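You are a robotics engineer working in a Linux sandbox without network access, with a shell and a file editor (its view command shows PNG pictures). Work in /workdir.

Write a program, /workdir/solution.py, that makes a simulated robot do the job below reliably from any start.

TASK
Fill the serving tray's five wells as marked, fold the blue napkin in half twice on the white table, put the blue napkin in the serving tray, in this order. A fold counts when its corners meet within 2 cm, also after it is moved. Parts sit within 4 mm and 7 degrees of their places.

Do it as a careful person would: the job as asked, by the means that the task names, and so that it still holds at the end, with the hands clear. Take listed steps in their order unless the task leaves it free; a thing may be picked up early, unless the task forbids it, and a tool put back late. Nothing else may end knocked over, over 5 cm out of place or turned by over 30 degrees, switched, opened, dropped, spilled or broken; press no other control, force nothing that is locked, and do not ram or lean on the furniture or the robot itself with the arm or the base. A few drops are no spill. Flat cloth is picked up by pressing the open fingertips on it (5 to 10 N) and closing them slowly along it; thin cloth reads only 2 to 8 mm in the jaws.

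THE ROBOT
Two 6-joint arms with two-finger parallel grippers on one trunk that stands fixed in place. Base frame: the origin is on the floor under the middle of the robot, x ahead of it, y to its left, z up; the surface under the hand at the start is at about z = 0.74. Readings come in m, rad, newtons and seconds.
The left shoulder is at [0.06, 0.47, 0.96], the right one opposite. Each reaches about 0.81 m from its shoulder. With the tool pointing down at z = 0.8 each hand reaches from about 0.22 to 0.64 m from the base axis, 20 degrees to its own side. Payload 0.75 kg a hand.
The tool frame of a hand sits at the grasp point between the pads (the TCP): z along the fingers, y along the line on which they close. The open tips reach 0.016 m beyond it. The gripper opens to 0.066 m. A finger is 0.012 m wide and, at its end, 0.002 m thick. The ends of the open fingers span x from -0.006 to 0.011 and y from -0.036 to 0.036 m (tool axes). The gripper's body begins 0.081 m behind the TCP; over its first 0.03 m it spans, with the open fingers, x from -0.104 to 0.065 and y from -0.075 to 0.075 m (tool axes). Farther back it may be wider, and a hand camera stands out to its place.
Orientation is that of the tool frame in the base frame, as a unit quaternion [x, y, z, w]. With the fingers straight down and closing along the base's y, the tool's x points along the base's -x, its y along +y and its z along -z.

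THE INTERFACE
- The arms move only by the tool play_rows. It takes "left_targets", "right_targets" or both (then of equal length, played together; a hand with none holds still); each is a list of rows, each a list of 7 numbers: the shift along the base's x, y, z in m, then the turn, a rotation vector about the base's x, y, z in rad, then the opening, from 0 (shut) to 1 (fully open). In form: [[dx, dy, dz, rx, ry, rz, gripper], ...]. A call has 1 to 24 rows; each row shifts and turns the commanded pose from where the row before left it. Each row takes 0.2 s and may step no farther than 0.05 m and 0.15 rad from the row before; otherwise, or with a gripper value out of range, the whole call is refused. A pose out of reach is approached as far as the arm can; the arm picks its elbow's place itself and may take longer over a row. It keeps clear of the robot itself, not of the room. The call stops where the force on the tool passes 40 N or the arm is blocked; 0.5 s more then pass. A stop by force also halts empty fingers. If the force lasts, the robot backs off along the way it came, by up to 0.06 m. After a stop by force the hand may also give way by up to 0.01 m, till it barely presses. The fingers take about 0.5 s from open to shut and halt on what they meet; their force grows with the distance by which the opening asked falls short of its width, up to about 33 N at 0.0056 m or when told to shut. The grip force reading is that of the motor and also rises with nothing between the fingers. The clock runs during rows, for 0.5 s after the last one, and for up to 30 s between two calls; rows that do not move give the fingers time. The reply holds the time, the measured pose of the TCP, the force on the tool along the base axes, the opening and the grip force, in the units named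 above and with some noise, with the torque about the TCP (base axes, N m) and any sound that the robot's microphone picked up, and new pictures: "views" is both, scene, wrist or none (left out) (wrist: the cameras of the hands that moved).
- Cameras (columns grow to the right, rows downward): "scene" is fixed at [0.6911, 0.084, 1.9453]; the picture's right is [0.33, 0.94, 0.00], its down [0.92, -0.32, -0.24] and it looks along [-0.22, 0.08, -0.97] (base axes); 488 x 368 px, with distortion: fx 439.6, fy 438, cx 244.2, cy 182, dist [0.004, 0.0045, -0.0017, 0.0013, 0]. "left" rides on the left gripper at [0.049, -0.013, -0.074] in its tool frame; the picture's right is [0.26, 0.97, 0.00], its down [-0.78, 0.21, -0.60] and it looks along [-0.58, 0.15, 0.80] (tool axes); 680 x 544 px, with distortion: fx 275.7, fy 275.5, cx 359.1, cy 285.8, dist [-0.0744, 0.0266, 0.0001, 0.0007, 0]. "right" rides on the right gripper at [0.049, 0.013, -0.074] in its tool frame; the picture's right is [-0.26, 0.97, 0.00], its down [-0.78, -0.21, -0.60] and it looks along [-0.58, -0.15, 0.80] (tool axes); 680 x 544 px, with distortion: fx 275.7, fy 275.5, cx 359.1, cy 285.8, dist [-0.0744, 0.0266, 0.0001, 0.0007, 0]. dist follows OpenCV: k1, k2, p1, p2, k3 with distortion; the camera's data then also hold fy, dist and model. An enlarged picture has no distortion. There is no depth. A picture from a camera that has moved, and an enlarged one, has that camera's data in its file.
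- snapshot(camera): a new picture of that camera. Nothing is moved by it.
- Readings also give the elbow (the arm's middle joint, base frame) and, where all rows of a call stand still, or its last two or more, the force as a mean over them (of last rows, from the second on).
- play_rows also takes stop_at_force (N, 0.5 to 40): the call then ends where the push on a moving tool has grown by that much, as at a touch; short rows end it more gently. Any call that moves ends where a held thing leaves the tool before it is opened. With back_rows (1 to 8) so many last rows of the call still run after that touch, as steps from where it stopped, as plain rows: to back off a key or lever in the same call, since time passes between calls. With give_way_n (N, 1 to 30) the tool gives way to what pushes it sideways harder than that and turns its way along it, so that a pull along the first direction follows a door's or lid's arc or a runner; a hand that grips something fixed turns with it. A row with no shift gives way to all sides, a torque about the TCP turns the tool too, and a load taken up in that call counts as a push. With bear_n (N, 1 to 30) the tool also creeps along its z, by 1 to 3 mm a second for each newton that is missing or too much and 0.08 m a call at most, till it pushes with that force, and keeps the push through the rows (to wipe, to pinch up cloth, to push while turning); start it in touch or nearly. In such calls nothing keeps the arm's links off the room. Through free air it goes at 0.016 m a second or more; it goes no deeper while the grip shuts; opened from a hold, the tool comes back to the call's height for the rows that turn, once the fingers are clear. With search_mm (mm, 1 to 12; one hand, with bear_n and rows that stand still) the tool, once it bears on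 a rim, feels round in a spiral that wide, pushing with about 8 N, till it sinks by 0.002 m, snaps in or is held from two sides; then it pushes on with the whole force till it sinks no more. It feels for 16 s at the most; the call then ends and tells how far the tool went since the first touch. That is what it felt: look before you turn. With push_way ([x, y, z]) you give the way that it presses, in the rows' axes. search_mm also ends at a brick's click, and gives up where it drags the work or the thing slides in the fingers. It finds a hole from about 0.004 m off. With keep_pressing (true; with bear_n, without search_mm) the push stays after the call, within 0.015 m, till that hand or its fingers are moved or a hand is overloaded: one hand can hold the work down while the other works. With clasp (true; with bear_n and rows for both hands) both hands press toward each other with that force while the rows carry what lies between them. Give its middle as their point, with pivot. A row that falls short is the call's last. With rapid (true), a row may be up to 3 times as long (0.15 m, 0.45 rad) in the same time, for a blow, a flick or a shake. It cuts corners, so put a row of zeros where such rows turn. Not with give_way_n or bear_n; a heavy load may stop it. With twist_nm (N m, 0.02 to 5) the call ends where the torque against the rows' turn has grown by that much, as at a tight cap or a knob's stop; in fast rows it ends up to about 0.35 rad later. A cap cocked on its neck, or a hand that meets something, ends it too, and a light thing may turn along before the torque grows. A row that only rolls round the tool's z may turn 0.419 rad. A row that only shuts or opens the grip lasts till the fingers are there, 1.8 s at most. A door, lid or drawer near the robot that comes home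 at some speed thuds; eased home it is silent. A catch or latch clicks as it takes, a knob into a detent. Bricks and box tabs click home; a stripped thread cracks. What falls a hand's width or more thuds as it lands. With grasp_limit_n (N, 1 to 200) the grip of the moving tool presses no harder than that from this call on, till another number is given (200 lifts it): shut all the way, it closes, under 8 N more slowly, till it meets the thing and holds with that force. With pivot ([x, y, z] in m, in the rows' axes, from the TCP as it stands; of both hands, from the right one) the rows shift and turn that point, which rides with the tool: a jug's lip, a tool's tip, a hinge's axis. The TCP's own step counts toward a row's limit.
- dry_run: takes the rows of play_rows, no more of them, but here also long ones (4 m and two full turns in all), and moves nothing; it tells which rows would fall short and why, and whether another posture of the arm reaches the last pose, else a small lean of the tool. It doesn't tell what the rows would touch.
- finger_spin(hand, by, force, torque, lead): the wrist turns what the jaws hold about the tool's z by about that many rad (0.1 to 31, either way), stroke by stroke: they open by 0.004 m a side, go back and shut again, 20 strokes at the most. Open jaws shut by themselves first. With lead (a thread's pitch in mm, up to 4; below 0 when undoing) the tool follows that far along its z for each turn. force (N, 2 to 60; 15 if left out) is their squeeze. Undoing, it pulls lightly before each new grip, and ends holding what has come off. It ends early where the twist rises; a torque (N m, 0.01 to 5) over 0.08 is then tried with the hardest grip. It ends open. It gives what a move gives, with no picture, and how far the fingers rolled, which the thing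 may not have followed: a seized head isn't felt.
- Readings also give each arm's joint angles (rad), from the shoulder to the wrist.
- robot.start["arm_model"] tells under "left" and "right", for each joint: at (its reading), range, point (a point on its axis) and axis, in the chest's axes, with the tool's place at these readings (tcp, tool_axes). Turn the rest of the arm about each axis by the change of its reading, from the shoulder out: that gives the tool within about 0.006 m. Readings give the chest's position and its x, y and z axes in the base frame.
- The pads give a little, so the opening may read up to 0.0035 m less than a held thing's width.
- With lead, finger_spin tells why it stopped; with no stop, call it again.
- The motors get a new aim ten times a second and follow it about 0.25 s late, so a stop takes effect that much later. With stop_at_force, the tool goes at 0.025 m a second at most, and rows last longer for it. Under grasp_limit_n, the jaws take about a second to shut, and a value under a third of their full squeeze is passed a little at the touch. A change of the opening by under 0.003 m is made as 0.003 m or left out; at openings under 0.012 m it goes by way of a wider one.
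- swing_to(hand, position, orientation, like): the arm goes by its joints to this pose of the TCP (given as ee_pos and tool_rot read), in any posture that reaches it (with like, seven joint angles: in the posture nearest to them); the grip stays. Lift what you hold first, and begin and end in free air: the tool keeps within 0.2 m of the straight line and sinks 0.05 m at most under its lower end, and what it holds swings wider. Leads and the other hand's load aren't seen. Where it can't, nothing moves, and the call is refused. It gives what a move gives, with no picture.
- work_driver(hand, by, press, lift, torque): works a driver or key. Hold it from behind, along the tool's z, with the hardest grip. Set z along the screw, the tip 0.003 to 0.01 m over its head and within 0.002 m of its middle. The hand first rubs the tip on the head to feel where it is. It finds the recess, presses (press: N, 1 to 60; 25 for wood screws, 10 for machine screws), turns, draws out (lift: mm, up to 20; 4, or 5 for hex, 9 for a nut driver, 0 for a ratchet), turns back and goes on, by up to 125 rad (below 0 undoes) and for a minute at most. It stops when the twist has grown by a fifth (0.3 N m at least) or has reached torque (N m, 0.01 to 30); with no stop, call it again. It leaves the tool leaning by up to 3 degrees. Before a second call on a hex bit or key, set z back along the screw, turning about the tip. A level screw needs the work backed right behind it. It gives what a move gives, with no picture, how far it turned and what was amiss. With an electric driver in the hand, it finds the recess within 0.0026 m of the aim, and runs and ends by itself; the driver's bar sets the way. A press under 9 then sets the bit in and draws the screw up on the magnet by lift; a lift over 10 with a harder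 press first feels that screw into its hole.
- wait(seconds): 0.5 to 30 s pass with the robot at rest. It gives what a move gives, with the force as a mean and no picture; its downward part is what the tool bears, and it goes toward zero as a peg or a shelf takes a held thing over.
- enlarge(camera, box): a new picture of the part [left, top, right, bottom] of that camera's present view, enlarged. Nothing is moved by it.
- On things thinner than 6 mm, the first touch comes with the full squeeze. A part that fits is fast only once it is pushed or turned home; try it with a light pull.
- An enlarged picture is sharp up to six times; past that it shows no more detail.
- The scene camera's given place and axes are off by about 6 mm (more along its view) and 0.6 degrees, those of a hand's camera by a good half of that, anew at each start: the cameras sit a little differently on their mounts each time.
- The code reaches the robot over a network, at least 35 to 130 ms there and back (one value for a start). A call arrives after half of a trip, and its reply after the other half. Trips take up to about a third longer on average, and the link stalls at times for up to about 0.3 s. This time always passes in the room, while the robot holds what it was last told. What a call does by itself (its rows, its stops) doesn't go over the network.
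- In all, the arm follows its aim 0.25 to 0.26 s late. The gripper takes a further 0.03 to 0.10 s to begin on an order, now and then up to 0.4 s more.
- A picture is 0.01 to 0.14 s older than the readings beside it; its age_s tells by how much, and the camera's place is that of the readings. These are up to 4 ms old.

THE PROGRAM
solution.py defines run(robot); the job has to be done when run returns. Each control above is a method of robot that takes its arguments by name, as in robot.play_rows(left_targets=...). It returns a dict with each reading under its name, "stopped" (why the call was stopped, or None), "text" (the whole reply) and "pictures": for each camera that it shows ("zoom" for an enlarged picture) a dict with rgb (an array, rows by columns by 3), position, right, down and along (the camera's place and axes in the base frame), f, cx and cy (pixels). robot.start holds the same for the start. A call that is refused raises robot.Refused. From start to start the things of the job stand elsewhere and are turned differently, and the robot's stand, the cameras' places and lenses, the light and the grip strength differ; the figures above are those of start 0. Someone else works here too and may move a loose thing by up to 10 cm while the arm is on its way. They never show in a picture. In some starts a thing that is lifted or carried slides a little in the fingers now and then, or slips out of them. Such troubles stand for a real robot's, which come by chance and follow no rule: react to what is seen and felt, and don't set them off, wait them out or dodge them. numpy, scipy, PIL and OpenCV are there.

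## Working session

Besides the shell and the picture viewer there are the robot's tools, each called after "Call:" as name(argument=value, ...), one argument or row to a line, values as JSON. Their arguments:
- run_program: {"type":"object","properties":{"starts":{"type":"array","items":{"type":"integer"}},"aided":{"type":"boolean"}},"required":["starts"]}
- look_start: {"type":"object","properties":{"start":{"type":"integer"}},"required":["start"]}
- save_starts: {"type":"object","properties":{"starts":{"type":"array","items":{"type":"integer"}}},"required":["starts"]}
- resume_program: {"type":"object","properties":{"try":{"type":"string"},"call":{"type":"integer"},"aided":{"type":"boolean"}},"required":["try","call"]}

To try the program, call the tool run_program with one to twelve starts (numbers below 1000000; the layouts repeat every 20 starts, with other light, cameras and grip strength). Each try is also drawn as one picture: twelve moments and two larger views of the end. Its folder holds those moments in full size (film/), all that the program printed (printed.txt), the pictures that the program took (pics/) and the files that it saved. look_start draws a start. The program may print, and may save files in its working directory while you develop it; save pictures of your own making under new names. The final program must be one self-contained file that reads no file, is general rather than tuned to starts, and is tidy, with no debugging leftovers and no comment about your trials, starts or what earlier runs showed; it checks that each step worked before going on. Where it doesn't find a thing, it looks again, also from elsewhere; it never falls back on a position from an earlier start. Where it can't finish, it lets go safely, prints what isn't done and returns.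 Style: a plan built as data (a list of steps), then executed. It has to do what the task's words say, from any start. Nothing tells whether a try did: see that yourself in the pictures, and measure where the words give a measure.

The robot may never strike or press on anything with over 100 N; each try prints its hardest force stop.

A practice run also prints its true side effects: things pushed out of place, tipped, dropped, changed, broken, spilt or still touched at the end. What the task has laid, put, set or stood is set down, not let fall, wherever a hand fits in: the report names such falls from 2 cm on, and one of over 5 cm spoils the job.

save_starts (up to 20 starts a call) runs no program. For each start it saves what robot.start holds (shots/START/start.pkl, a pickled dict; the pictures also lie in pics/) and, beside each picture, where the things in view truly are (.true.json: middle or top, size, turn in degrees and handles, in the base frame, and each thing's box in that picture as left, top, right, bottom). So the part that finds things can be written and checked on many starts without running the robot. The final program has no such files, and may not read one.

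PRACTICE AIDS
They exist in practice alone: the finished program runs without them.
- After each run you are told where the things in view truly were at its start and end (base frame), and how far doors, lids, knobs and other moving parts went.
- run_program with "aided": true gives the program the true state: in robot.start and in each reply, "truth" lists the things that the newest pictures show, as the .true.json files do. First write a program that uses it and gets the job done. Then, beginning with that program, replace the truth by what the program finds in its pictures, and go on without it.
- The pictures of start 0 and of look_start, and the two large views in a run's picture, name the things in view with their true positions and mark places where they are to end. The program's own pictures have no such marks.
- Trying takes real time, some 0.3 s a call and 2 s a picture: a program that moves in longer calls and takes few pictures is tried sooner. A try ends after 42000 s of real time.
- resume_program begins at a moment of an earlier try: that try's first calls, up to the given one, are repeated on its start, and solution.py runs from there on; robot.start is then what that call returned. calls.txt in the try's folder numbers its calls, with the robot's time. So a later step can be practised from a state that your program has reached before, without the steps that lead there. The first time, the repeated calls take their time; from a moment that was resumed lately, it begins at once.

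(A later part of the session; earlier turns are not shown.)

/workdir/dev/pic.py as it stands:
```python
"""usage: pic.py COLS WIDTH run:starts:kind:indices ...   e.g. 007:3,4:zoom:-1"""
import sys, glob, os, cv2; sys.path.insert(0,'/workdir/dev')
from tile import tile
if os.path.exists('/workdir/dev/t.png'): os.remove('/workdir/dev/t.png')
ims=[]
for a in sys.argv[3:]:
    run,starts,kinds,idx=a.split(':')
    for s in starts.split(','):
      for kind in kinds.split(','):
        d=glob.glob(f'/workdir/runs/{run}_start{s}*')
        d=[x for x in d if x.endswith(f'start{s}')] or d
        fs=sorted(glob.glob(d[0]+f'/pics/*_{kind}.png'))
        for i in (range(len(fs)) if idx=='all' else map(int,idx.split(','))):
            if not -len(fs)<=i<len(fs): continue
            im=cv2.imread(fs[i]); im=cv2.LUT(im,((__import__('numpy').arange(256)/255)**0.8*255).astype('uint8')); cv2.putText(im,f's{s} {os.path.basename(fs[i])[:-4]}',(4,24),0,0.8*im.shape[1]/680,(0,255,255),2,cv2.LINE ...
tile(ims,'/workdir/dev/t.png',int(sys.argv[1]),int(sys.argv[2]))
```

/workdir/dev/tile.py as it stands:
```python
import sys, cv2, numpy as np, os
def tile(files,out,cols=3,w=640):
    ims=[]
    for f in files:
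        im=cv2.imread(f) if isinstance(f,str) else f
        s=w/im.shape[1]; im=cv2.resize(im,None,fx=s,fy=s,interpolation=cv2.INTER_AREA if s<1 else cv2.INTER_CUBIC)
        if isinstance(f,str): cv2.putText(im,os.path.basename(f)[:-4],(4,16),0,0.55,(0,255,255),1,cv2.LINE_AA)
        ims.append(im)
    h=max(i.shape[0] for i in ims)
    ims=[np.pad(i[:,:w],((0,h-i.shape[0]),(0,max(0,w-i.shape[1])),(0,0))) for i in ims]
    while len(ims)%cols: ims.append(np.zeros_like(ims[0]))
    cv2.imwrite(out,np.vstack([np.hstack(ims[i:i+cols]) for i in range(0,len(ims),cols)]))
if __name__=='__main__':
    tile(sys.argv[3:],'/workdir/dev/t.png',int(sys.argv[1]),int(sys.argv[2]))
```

```bash
cd /workdir; cut -c1-230 runs/012_start2/log.txt | tail -36; python3 dev/pic.py 4 480 012:0,1,2,3,4,5,6,7,8,10,11:zoom:2
```

```text
[13] t=37.2 (798) | l [292.8 114.2 843.6] F[-0.4  0.2 -5.1] T[ -3. -10.   6.] w14.3 | r [ 293.4 -210.9  852.4] F[-1.2  0.2 -5.4] T[ 4. -9. -7.] w14.3 
[14] t=40.9 (819) | l [235.8 554.4 996.3] F[-3.4 -3.7 -3.2] T[ 7. -1.  5.] w14.3 | r [ 236.9 -494.6 1004.4] F[ 2.3 -0.8 -0.6] T[ 9. -5.  7.] w14.3 
    NAPKIN fold1 [[479, 155, 741], [482, -206, 741], [480, -217, 741], [479, 146, 742]] 0.755 0.54 d03 d12 d01 d23 d02 d13 9 11 361 363 372 352
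    seen [[310.0, 129.0], [306.0, -229.0], [482.0, -228.0], [477.0, 137.0]] [358.  176.  365.  167.2] 0.504
    midline [308.  -44.5 743. ] [494.  -43.1 743. ] 0.4269007054220212
    spans 0.502 0.545
[16] t=45.4 (849) | l [323.2 -35.8 832. ] F[-5.1  9.4  1.9] T[-2. -6.  6.] w50.0 | r [464.3 -47.5 834.4] F[-9.5 -8.9  1.3] T[  4.   0. -11.] w64.4 
    bearings left 193 0.86 1.8 [-0.9 -1.8  2.2 -1.4 -1.1 -2.4]
    bearings right 160 0.88 1.5 [ 0.   1.8  0.8 -0.5  4.  -2.6]
[17] t=47.3 (867) | l [323.1 -34.  764.5] F[-2.8  7.   3.6] T[ 5.  9. -5.] w50.0 | r [463.9 -49.4 767.5] F[-8.8 -8.6  3.3] T[-1.  8.  9.] w64.4 
    settle left [ 2.1 -5.3  6.2] [-0.7 -0.7 -0.5]
    settle right [3.6 1.1 3.3] [-0.3 -0.8  0.3]
[18] t=48.9 (895) | l [324.6 -38.3 770.4] F[-3.6  9.7  3.7] T[ 9.  8. -3.] w50.0 | r [469.  -48.8 770.2] F[-1.9 -2.6  1.4] T[-3.  3.  4.] w64.4 
    settle left [ 0.6 -1.   0.3] [ 0.2 -0.2  0.1]
    settle right [-1.6  0.5  0.5] [-0.   0.3 -0.1]
[19] t=50.5 (907) | r [465.2 -47.9 770.7] F[-9.1 -9.2  3.5] T[0. 6. 9.] w64.4 
    settle right [ 2.2 -0.4  0.1] [-0.  -0.  -0.3]
[20] t=53.1 (937) | l [325.1 -38.7 762.5] F[-4.5  9.7  8. ] T[  4.  18. -16.] w50.4 | r [467.2 -47.8 762.9] F[-8.9 -9.1  7. ] T[ -9. -33. -24.] w63.3 
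    pressed left [-0.8  2.1  3.6] [ 0.7  0.7 -0.2]
    pressed right [-1.7 -1.   4. ] [-0.6  0.7 -0.2]
[21] t=56.0 (1033) | l [343.3 -47.1 762.2] F[-5.8  5.9  8.9] T[17.  8.  9.] w1.8 | r [451.  -44.4 761.9] F[10.   4.8  8.4] T[-10.  12.  -5.] w5.9 
    closed left [-7.1 -6.6  3.3] [-0.1  0.3 -0.6] WIDTH 1.8
    closed right [12.7  2.7  3.1] [ 1.2 -0.8 -1.7] WIDTH 5.9
[22] t=57.8 (1088) | l [343.4 -40.  779.3] F[ 2.3 -3.5 -4.8] T[-5. -9. -1.] w1.8 | r [435.  -48.5 775.1] F[ 8.7  7.2 -4.5] T[13. -7.  3.] w1.8 
    NAPKIN pinched [[475, 144, 741], [484, -188, 741], [482, -197, 741], [476, 131, 742]] 0.772 0.42 d03 d12 d01 d23 d02 d13 13 9 332 328 341 319
[24] t=62.2 (1231) | l [ 354.6 -151.   950.8] F[-7.8 13.8 -1.4] T[10.  4.  1.] w1.8 | r [ 435.3 -150.7  948. ] F[ 9.1  6.8 -0.2] T[-12.  10.  -1.] w1.8 
    NAPKIN hanging [[429, -56, 751], [459, -160, 783], [466, -151, 796], [461, -88, 784]] 0.948 0.14 d03 d12 d01 d23 d02 d13 56 17 113 64 111 72
[25] t=66.4 (1322) | l [347.4  43.9 779. ] F[ 4.9 -7.8 -4.9] T[8. 6. 0.] w1.8 | r [434.6  41.4 779.4] F[-10.5 -13.4   2.8] T[13. -6.  8.] w1.8 
[26] t=67.4 (1349) | l [347.4  47.1 778.5] F[ 3.3 -4.4 -2. ] T[ 1. -5.  4.] w1.8 | r [434.7  41.7 772.9] F[ -9.4 -13.5   2.8] T[11. -5.  4.] w1.8 
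    NAPKIN laid [[439, -9, 741], [464, -104, 741], [474, -102, 741], [453, -37, 761]] 0.776 0.25 d03 d12 d01 d23 d02 d13 37 10 98 71 99 71
[27] t=68.5 (1371) | l [348.2  48.3 777.3] F[ 3.6 -4.2 -2.5] T[ 3.  6. -7.] w13.6 | r [434.9  41.6 772.7] F[ -9.7 -12.7   2.7] T[12. -3.  5.] w13.6 
[28] t=70.1 (1397) | l [322.6  51.5 813.1] F[ 6.1 -5.3 -5.2] T[-6. -8. -1.] w13.6 | r [460.4  46.8 811.1] F[-13.6 -13.9   1.5] T[11. -4.  9.] w13.6 
[29] t=73.8 (1416) | l [ 240.9  555.1 1004.8] F[-4.3 -2.4 -2.8] T[-7. -5.  2.] w13.6 | r [ 241.1 -490.3 1010.2] F[5.3 1.5 3.5] T[ 6. -8. -7.] w13.6 
    NAPKIN fold2 [[439, -9, 741], [463, -104, 741], [472, -106, 741], [454, -39, 762]] 0.778 0.26 d03 d12 d01 d23 d02 d13 40 9 98 72 102 69
    seen [[343.0, 71.0], [295.0, -132.0], [471.0, -117.0], [460.0, 72.0]] [208.6 176.6 189.3 117. ] 0.244
WORST 102
```

View /workdir/dev/t.png

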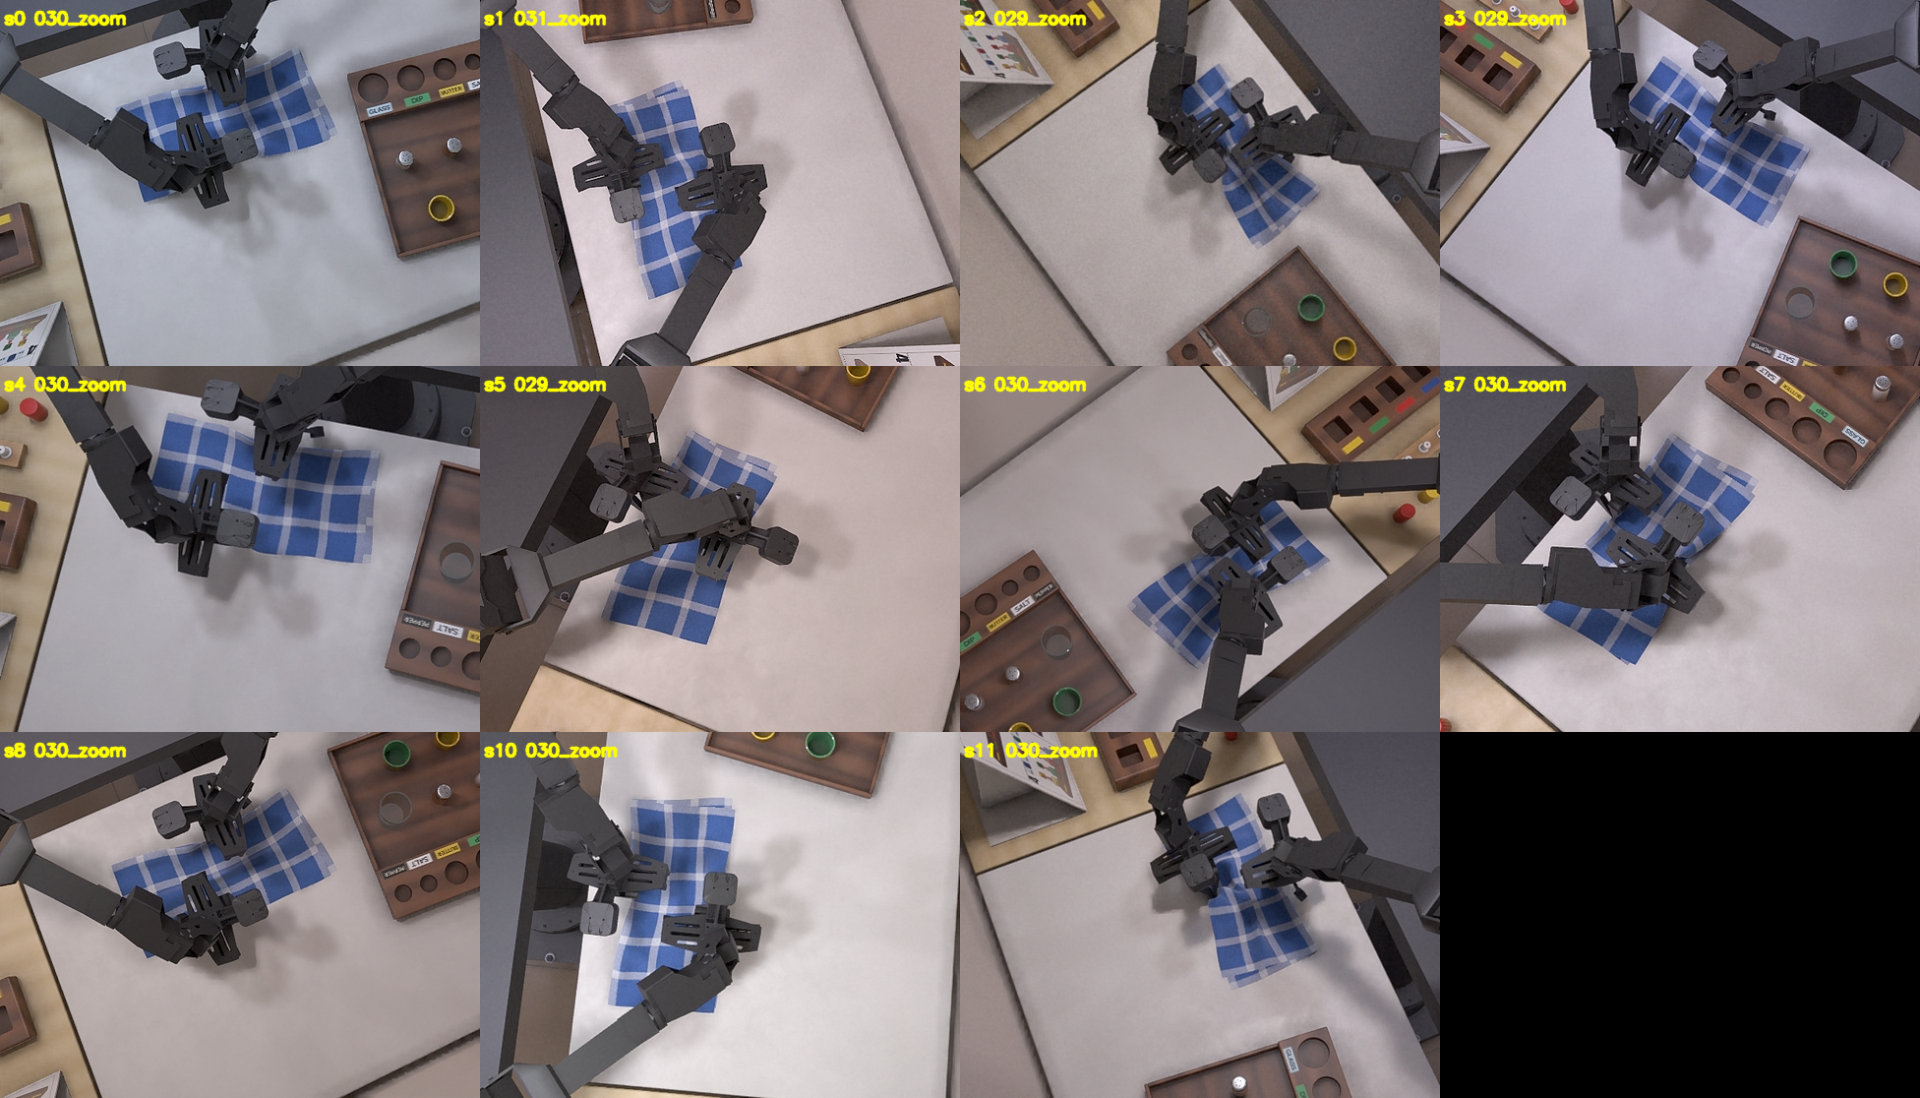

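```bash
cd /workdir && ls runs/012_start0/pics | grep png | tr '\n' ' '; python3 dev/pic.py 5 390 012:0,1,2,7,11:right:8,9,10,11,12
```

```text
000_left.png 000_right.png 000_scene.png 002_zoom.png 003_left.png 003_right.png 009_left.png 009_right.png 010_left.png 010_right.png 012_left.png 012_right.png 013_left.png 013_right.png 013_scene.png 015_left.png 015_right.png 015_scene.png 017_left.png 017_right.png 020_zoom.png 021_left.png 021_right.png 026_left.png 026_right.png 028_left.png 028_right.png 029_left.png 029_right.png 030_zoom.png 031_left.png 031_right.png 031_scene.png 033_left.png 033_right.png 033_scene.png 035_left.png 035_right.png 
```

View /workdir/dev/t.png

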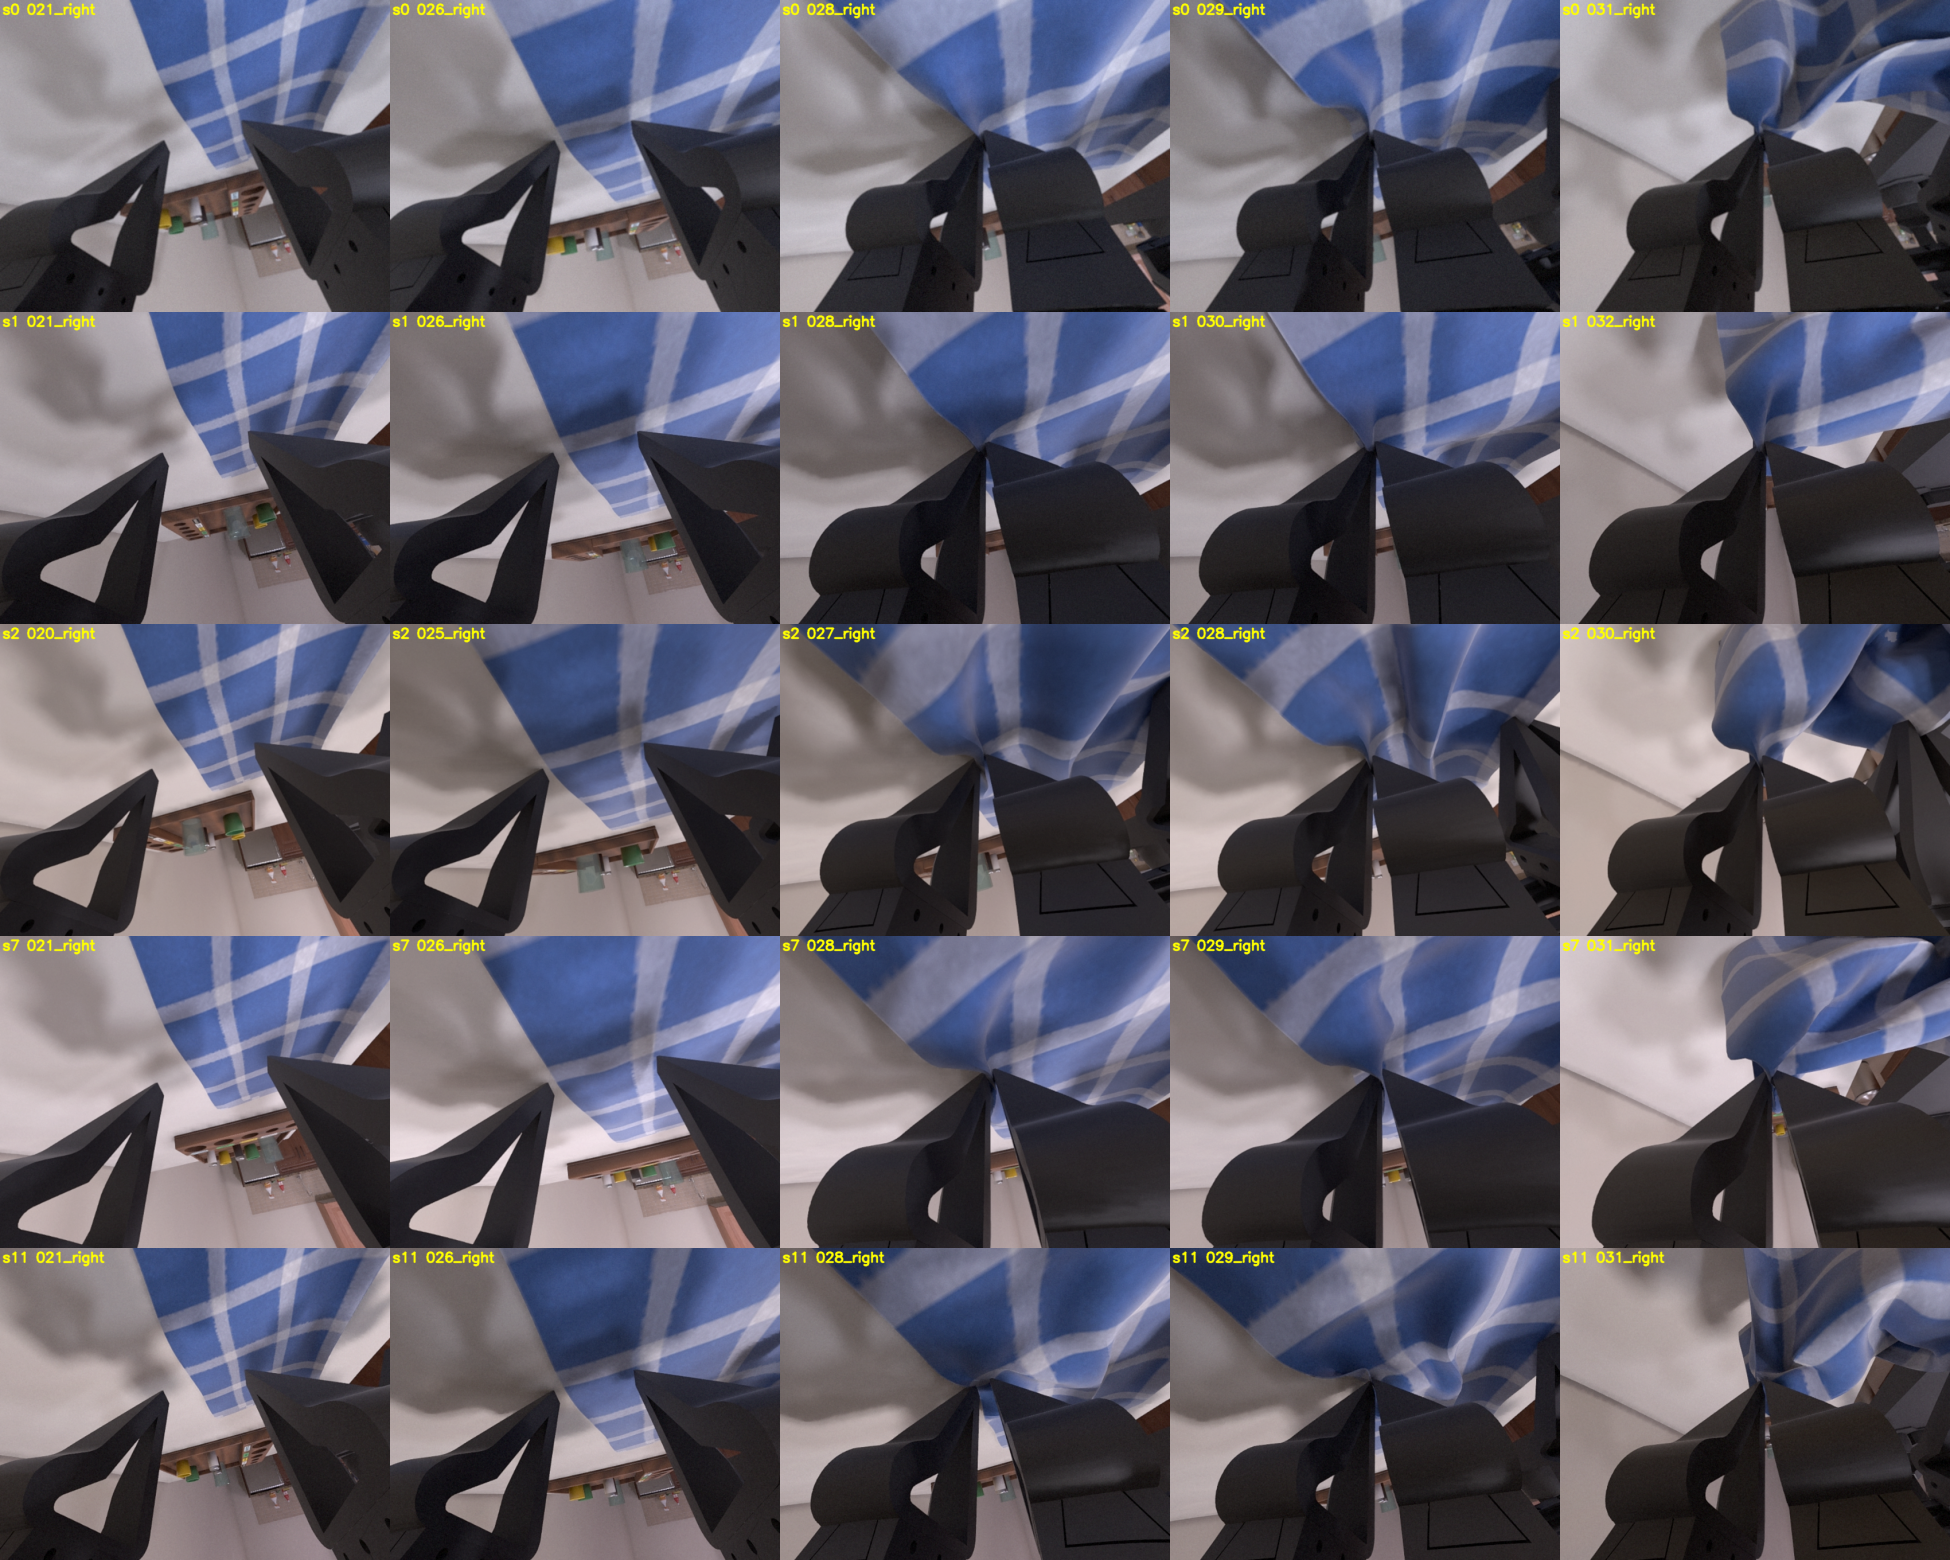

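```bash
cd /workdir && python3 dev/pic.py 4 480 012:2:scene:-2,-1 012:2:zoom:-1 012:2:left:-4,-3,-2,-1 012:2:right:-3,-2,-1 012:1,7:scene:-1 012:6,11:zoom:-1 012:5:scene:-2,-1
```

```text
(no output)
```

View /workdir/dev/t.png

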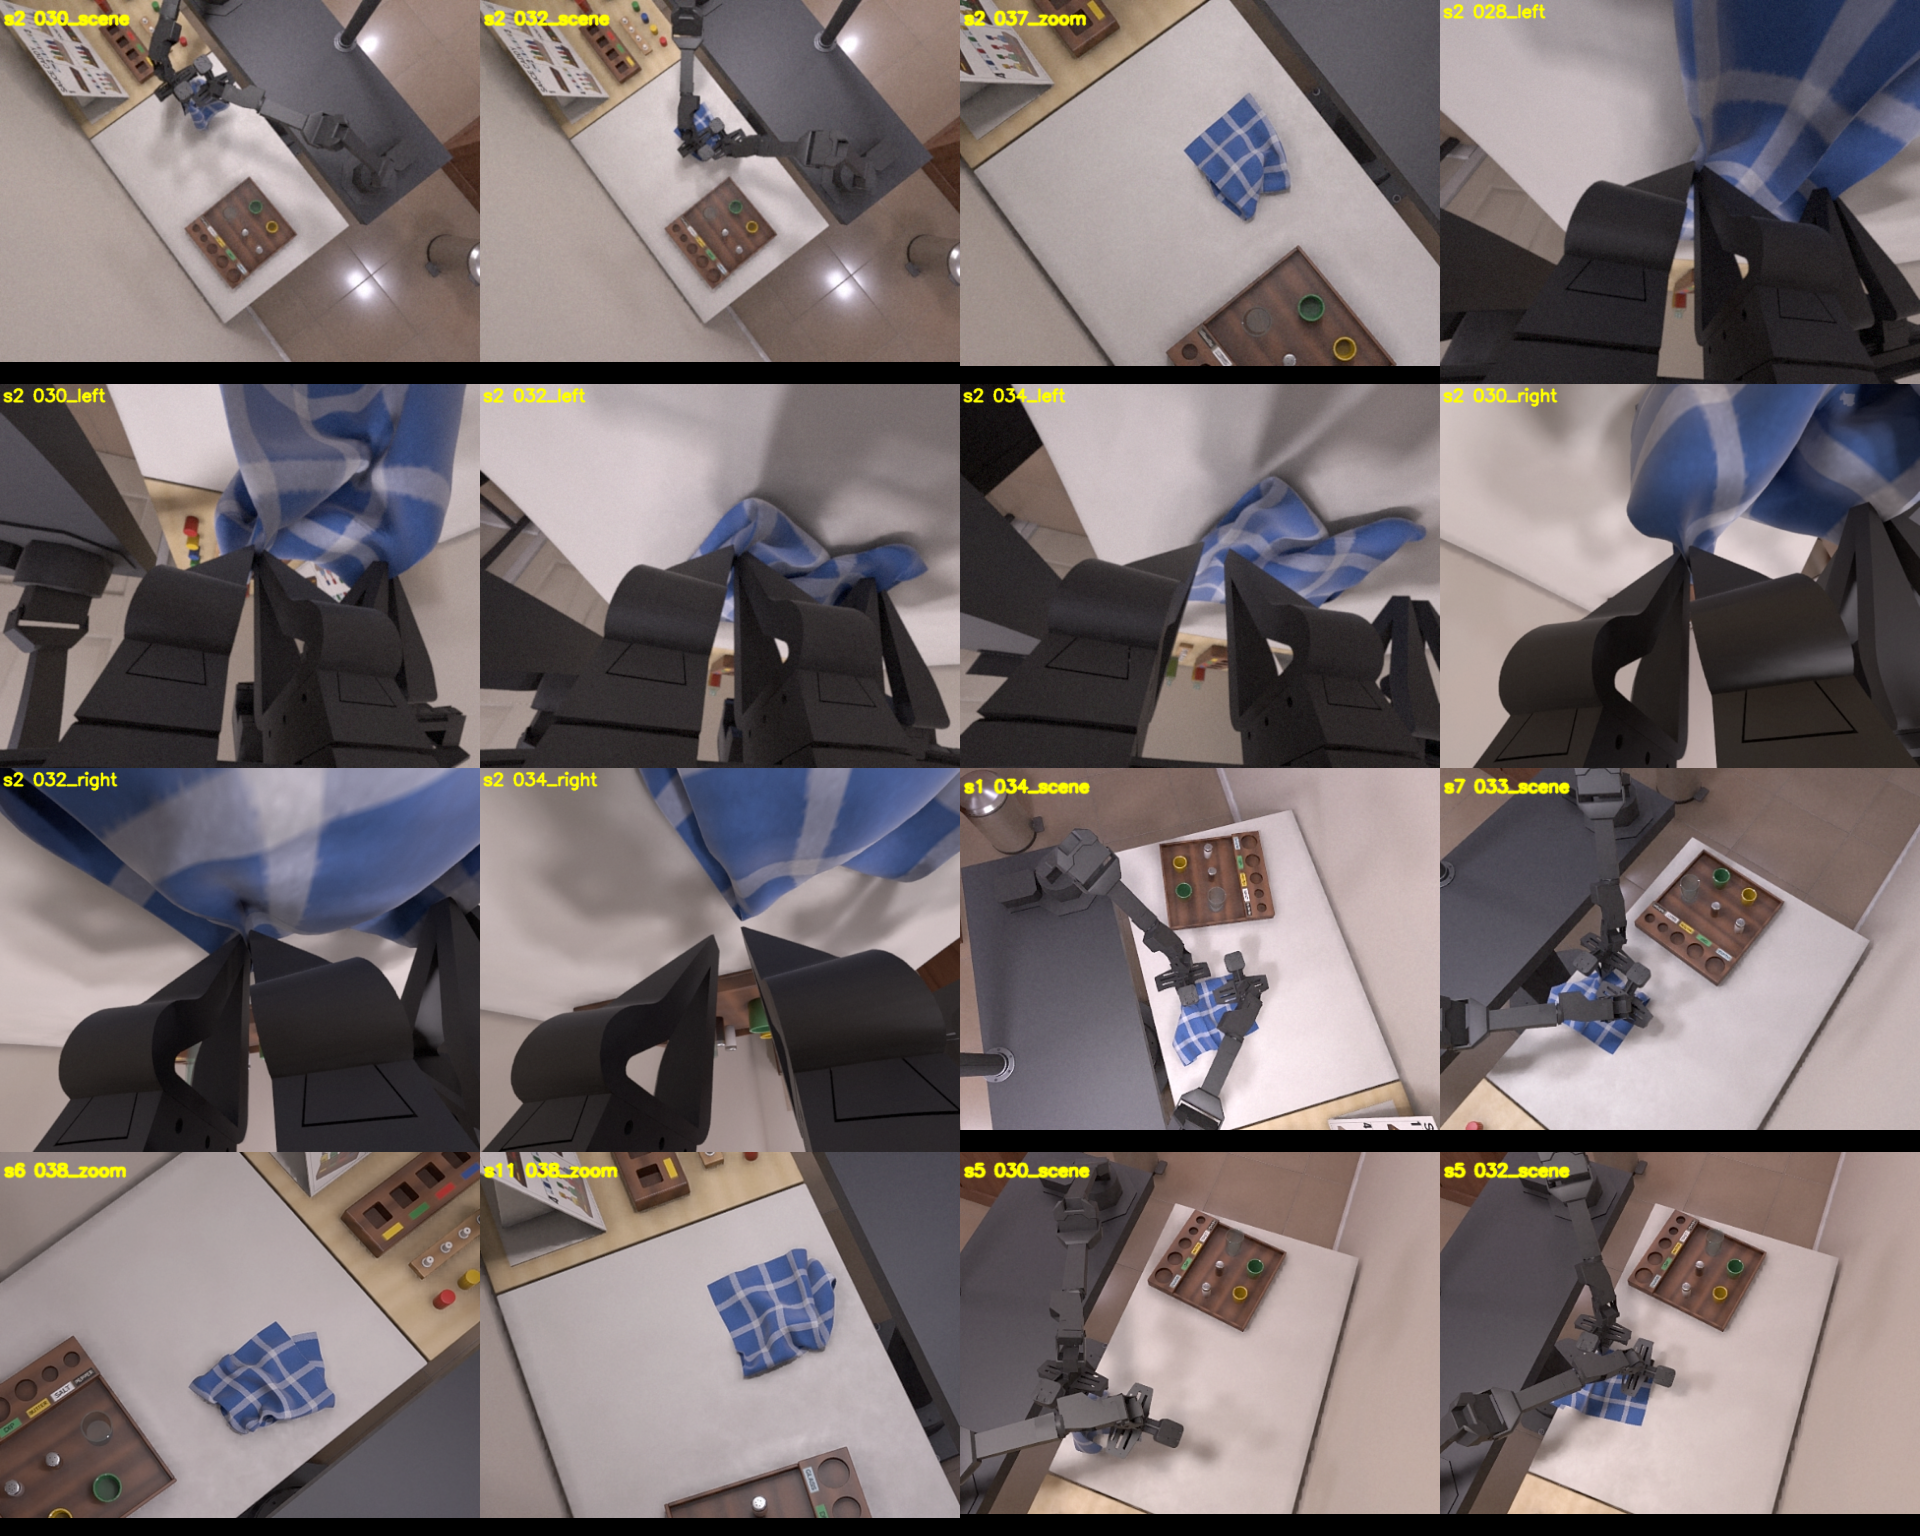

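```bash
cd /workdir && cut -c1-230 runs/012_start5/log.txt | tail -19; for s in 0 1 3 4 6 7 8 10 11; do echo == $s; grep -A40 midline runs/012_start$s/log.txt | grep -E "pressed|closed|NAPKIN (pinched|hanging)" | cut -c1-150| sed 's/d03 d12.*//'; done; python3 dev/pic.py 4 480 012:5:right:-6,-5,-4,-3,-2,-1 012:5:left:-5,-4,-3,-2 012:5:scene:-1
```

```text
    settle left [-0.5 -0.5  0.2] [-0.1 -0.1  0.1]
    settle right [ 0.9 -0.9  0.3] [ 0.4 -0.2  0.2]
[20] t=53.8 (1016) | l [320.9 -36.7 761.5] F[-5.  11.7  7.7] T[ 1.  8. -9.] w46.0 | r [478.6 -40.6 759.3] F[-1.4 -2.2  4.9] T[11. 19.  8.] w64.2 
    pressed left [0.5 1.8 2.6] [0.8 0.4 0.1]
    pressed right [0.2 2.  0.3] [-0.2  0.2 -0.4]
[21] t=56.7 (1149) | l [326.2 -43.6 761.2] F[-5.4  9.3  7.6] T[11. 10. -4.] w2.3 | r [478.4 -39.3 759.2] F[8.8 8.4 8.2] T[-7. 26.  1.] w9.9 
    closed left [-4.9 -5.1  2.3] [ 0.   0.2 -0.5] WIDTH 2.3
    closed right [-0.1  3.3  0.2] [-0.2 -0.1 -0.4] WIDTH 9.9
[22] t=58.0 (1200) | l [325.  -37.6 780.6] F[ 2.4 -5.5 -5.9] T[-11.  -1.  -4.] w1.9 | r [471.  -45.9 772.7] F[ 0.4 -0.1 -4. ] T[13. -3.  3.] w9.5 
    NAPKIN pinched [[493, 106, 741], [486, -214, 741], [493, -217, 742], [500, 88, 741]] 0.774 0.47 d03 d12 d01 d23 d02 d13 19 8 320 305 323 302
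[24] t=62.5 (1305) | l [ 325.2 -153.8  951.6] F[-6.4 15.5 -2.1] T[-13.  -4.  -4.] w1.9 | r [ 471.2 -147.2  952.5] F[10.4  8.8  0.7] T[-13.   3.  -5.] w9.5 
    NAPKIN hanging [[312, -78, 741], [326, -183, 741], [461, -179, 766], [475, -141, 781]] 0.946 0.16 d03 d12 d01 d23 d02 d13 179 137 106 43 182 160
[25] t=66.7 (1382) | l [318.9  44.1 778.2] F[ 5.5 -8.8 -5.2] T[ 8.  9. -4.] w1.9 | r [467.5  43.6 788.3] F[-5.7 -6.3  2.8] T[-10.   7.  11.] w9.5 
[26] t=67.8 (1404) | l [319.1  48.3 776.7] F[ 3.1 -5.5 -2.4] T[ 1. -3.  1.] w1.9 | r [462.7  38.8 772.4] F[ -9.9 -12.2   2. ] T[  2. -12.   7.] w9.5 
    NAPKIN laid [[315, -28, 741], [272, -152, 741], [492, -120, 741], [466, -87, 740]] 0.778 0.36 d03 d12 d01 d23 d02 d13 162 222 131 42 199 205
[27] t=68.9 (1421) | l [319.2  49.2 775.9] F[ 3.6 -5.1 -3.2] T[ 1. 11. -8.] w14.1 | r [462.7  39.2 772.5] F[ -7.8 -10.6   2.8] T[-14.   3.  -7.] w13.7 
[28] t=70.7 (1452) | l [295.6  51.9 812.3] F[ 6.6 -6.7 -4. ] T[-8. -7. -2.] w14.1 | r [486.8  43.2 806.7] F[-10.7 -11.8   0.8] T[10. -1. -6.] w13.7 
[29] t=74.6 (1512) | l [ 242.5  556.6 1006.6] F[-4.2 -4.5 -4.1] T[  0. -12.  10.] w14.1 | r [ 239.9 -489.4 1008.9] F[ 4.6 -0.8  2.5] T[  7. -12. -10.] w13.7 
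TROUBLE the napkin is not in sight
== 0
    pressed left [-2.8  0.6  3.4] [0.5 0.4 0. ]
    pressed right [ 0.5 -0.5  4.3] [-0.2  0.5 -0.3]
    closed left [-4.8 -4.2  3.4] [-0.1  0.2 -0.2] WIDTH 1.9
    closed right [10.3  3.6  3.6] [ 1.  -0.9 -1. ] WIDTH 2.3
    NAPKIN pinched [[484, 154, 741], [482, -199, 741], [486, -203, 742], [488, 138, 741]] 0.779 0.47 
    NAPKIN hanging [[335, -64, 741], [353, -143, 741], [480, -161, 784], [476, -100, 782]] 0.946 0.17 
== 1
    pressed left [-0.   2.3  2.9] [ 0.9  0.3 -0.2]
    pressed right [ 1.  -1.9  3.5] [-0.8  0.3 -0.3]
    closed left [ 7.  -2.9  2.3] [-0.7 -0.4  0.7] WIDTH 2.2
    closed right [-3.9  8.2  2.9] [0.1 0.1 0.2] WIDTH 1.8
    NAPKIN pinched [[479, 152, 741], [482, -201, 741], [485, -204, 742], [486, 130, 742]] 0.773 0.48 
    NAPKIN hanging [[312, -52, 741], [343, -137, 741], [497, -175, 787], [485, -114, 788]] 0.942 0.19 
== 3
    pressed left [0.9 2.8 3. ] [0.9 0.7 0.2]
    pressed right [-0.3 -0.4  2.9] [-0.2  0.7 -0.5]
    closed left [-3.6 -4.   2.8] [ 0.2  0.1 -0.1] WIDTH 1.6
    closed right [9.7 2.6 1.5] [ 1.  -0.8 -0.9] WIDTH 3.0
    NAPKIN pinched [[480, 153, 741], [486, -204, 741], [488, -209, 742], [482, 142, 742]] 0.773 0.47 
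== 4
    pressed left [-0.6  0.5  3.5] [0.4 0.6 0.2]
    pressed right [ 0.1 -1.6  4.5] [-1.   0.6 -0.7]
    closed left [-6.7 -5.3  2.5] [-0.4  0.2 -0.4] WIDTH 1.7
    closed right [13.5  0.5  2.5] [ 0.6 -0.6 -2.1] WIDTH 0.0
    NAPKIN pinched [[467, 138, 741], [470, -221, 741], [469, -227, 741], [470, 126, 742]] 0.776 0.5 
== 6
    pressed left [-0.1 -0.2  3.8] [ 0.4  0.5 -0. ]
    pressed right [-1.3  0.2  3.6] [-0.7  0.6 -0.8]
    closed left [-5.4 -7.7  4.4] [-0.7  0.3 -0.4] WIDTH 7.7
    closed right [12.2  4.3  3.7] [ 0.7 -1.1 -2.1] WIDTH 1.9
    NAPKIN pinched [[466, 145, 741], [469, -209, 741], [472, -210, 742], [467, 131, 742]] 0.781 0.44 
    NAPKIN hanging [[348, -143, 741], [375, -207, 741], [449, -209, 786], [445, -115, 784]] 0.957 0.14 
== 7
    pressed left [-0.   0.7  3. ] [0.9 0.2 0.1]
    pressed right [-1.4 -0.1  4.5] [-0.5  0.5 -0.3]
    closed left [-4.6 -6.5  2.6] [-0.1 -0.2 -0.1] WIDTH 2.0
    closed right [10.5  3.2  3.1] [ 0.8 -0.7 -1.4] WIDTH 3.6
    NAPKIN pinched [[478, 146, 741], [492, -205, 741], [501, -197, 741], [490, 121, 741]] 0.774 0.47 
    NAPKIN hanging [[337, -68, 741], [353, -145, 741], [492, -155, 800], [487, -128, 796]] 0.947 0.17 
== 8
    pressed left [0.1 0.3 5. ] [0.8 0.1 0.4]
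    pressed right [ 0.7 -0.9  4.9] [-0.6  0.6 -0.5]
    closed left [-5.7 -6.1  2.5] [-0.1 -0.1 -0.1] WIDTH 1.9
    closed right [20.2 -2.3  2. ] [ 1.3 -1.5 -2.2] WIDTH 4.6
    NAPKIN pinched [[486, 140, 741], [488, -218, 741], [488, -226, 741], [490, 126, 742]] 0.773 0.48 
== 10
    pressed left [-1.1  1.7  4.2] [ 1.1  0.5 -0.2]
    pressed right [-2.8 -0.7  3.9] [-1.1  0.9 -0.1]
    closed left [-3.9 -5.3  3.7] [ 0.2  0.1 -0.4] WIDTH 2.0
    closed right [0.1 2.  3.5] [-0.2 -0.2 -0.1] WIDTH 2.4
    NAPKIN pinched [[485, 163, 741], [491, -193, 741], [489, -201, 741], [492, 144, 741]] 0.773 0.48 
    NAPKIN hanging [[326, -35, 741], [358, -119, 741], [496, -127, 782], [500, -112, 795]] 0.947 0.19 
== 11
    pressed left [1.2 0.9 0.8] [ 0.1 -0.   0.5]
    pressed right [0.7 1.4 0.8] [-0.   0.4  0.1]
    closed left [-5.4 -8.1  0.1] [-0.7 -0.5 -0.7] WIDTH 2.2
    closed right [16.   2.6 -0. ] [ 1.6 -1.3 -1.4] WIDTH 8.8
    NAPKIN pinched [[477, 114, 741], [485, -222, 741], [489, -223, 742], [483, 86, 742]] 0.767 0.46 
    NAPKIN hanging [[323, -86, 741], [365, -193, 741], [428, -248, 776], [469, -126, 801]] 0.946 0.16 
```

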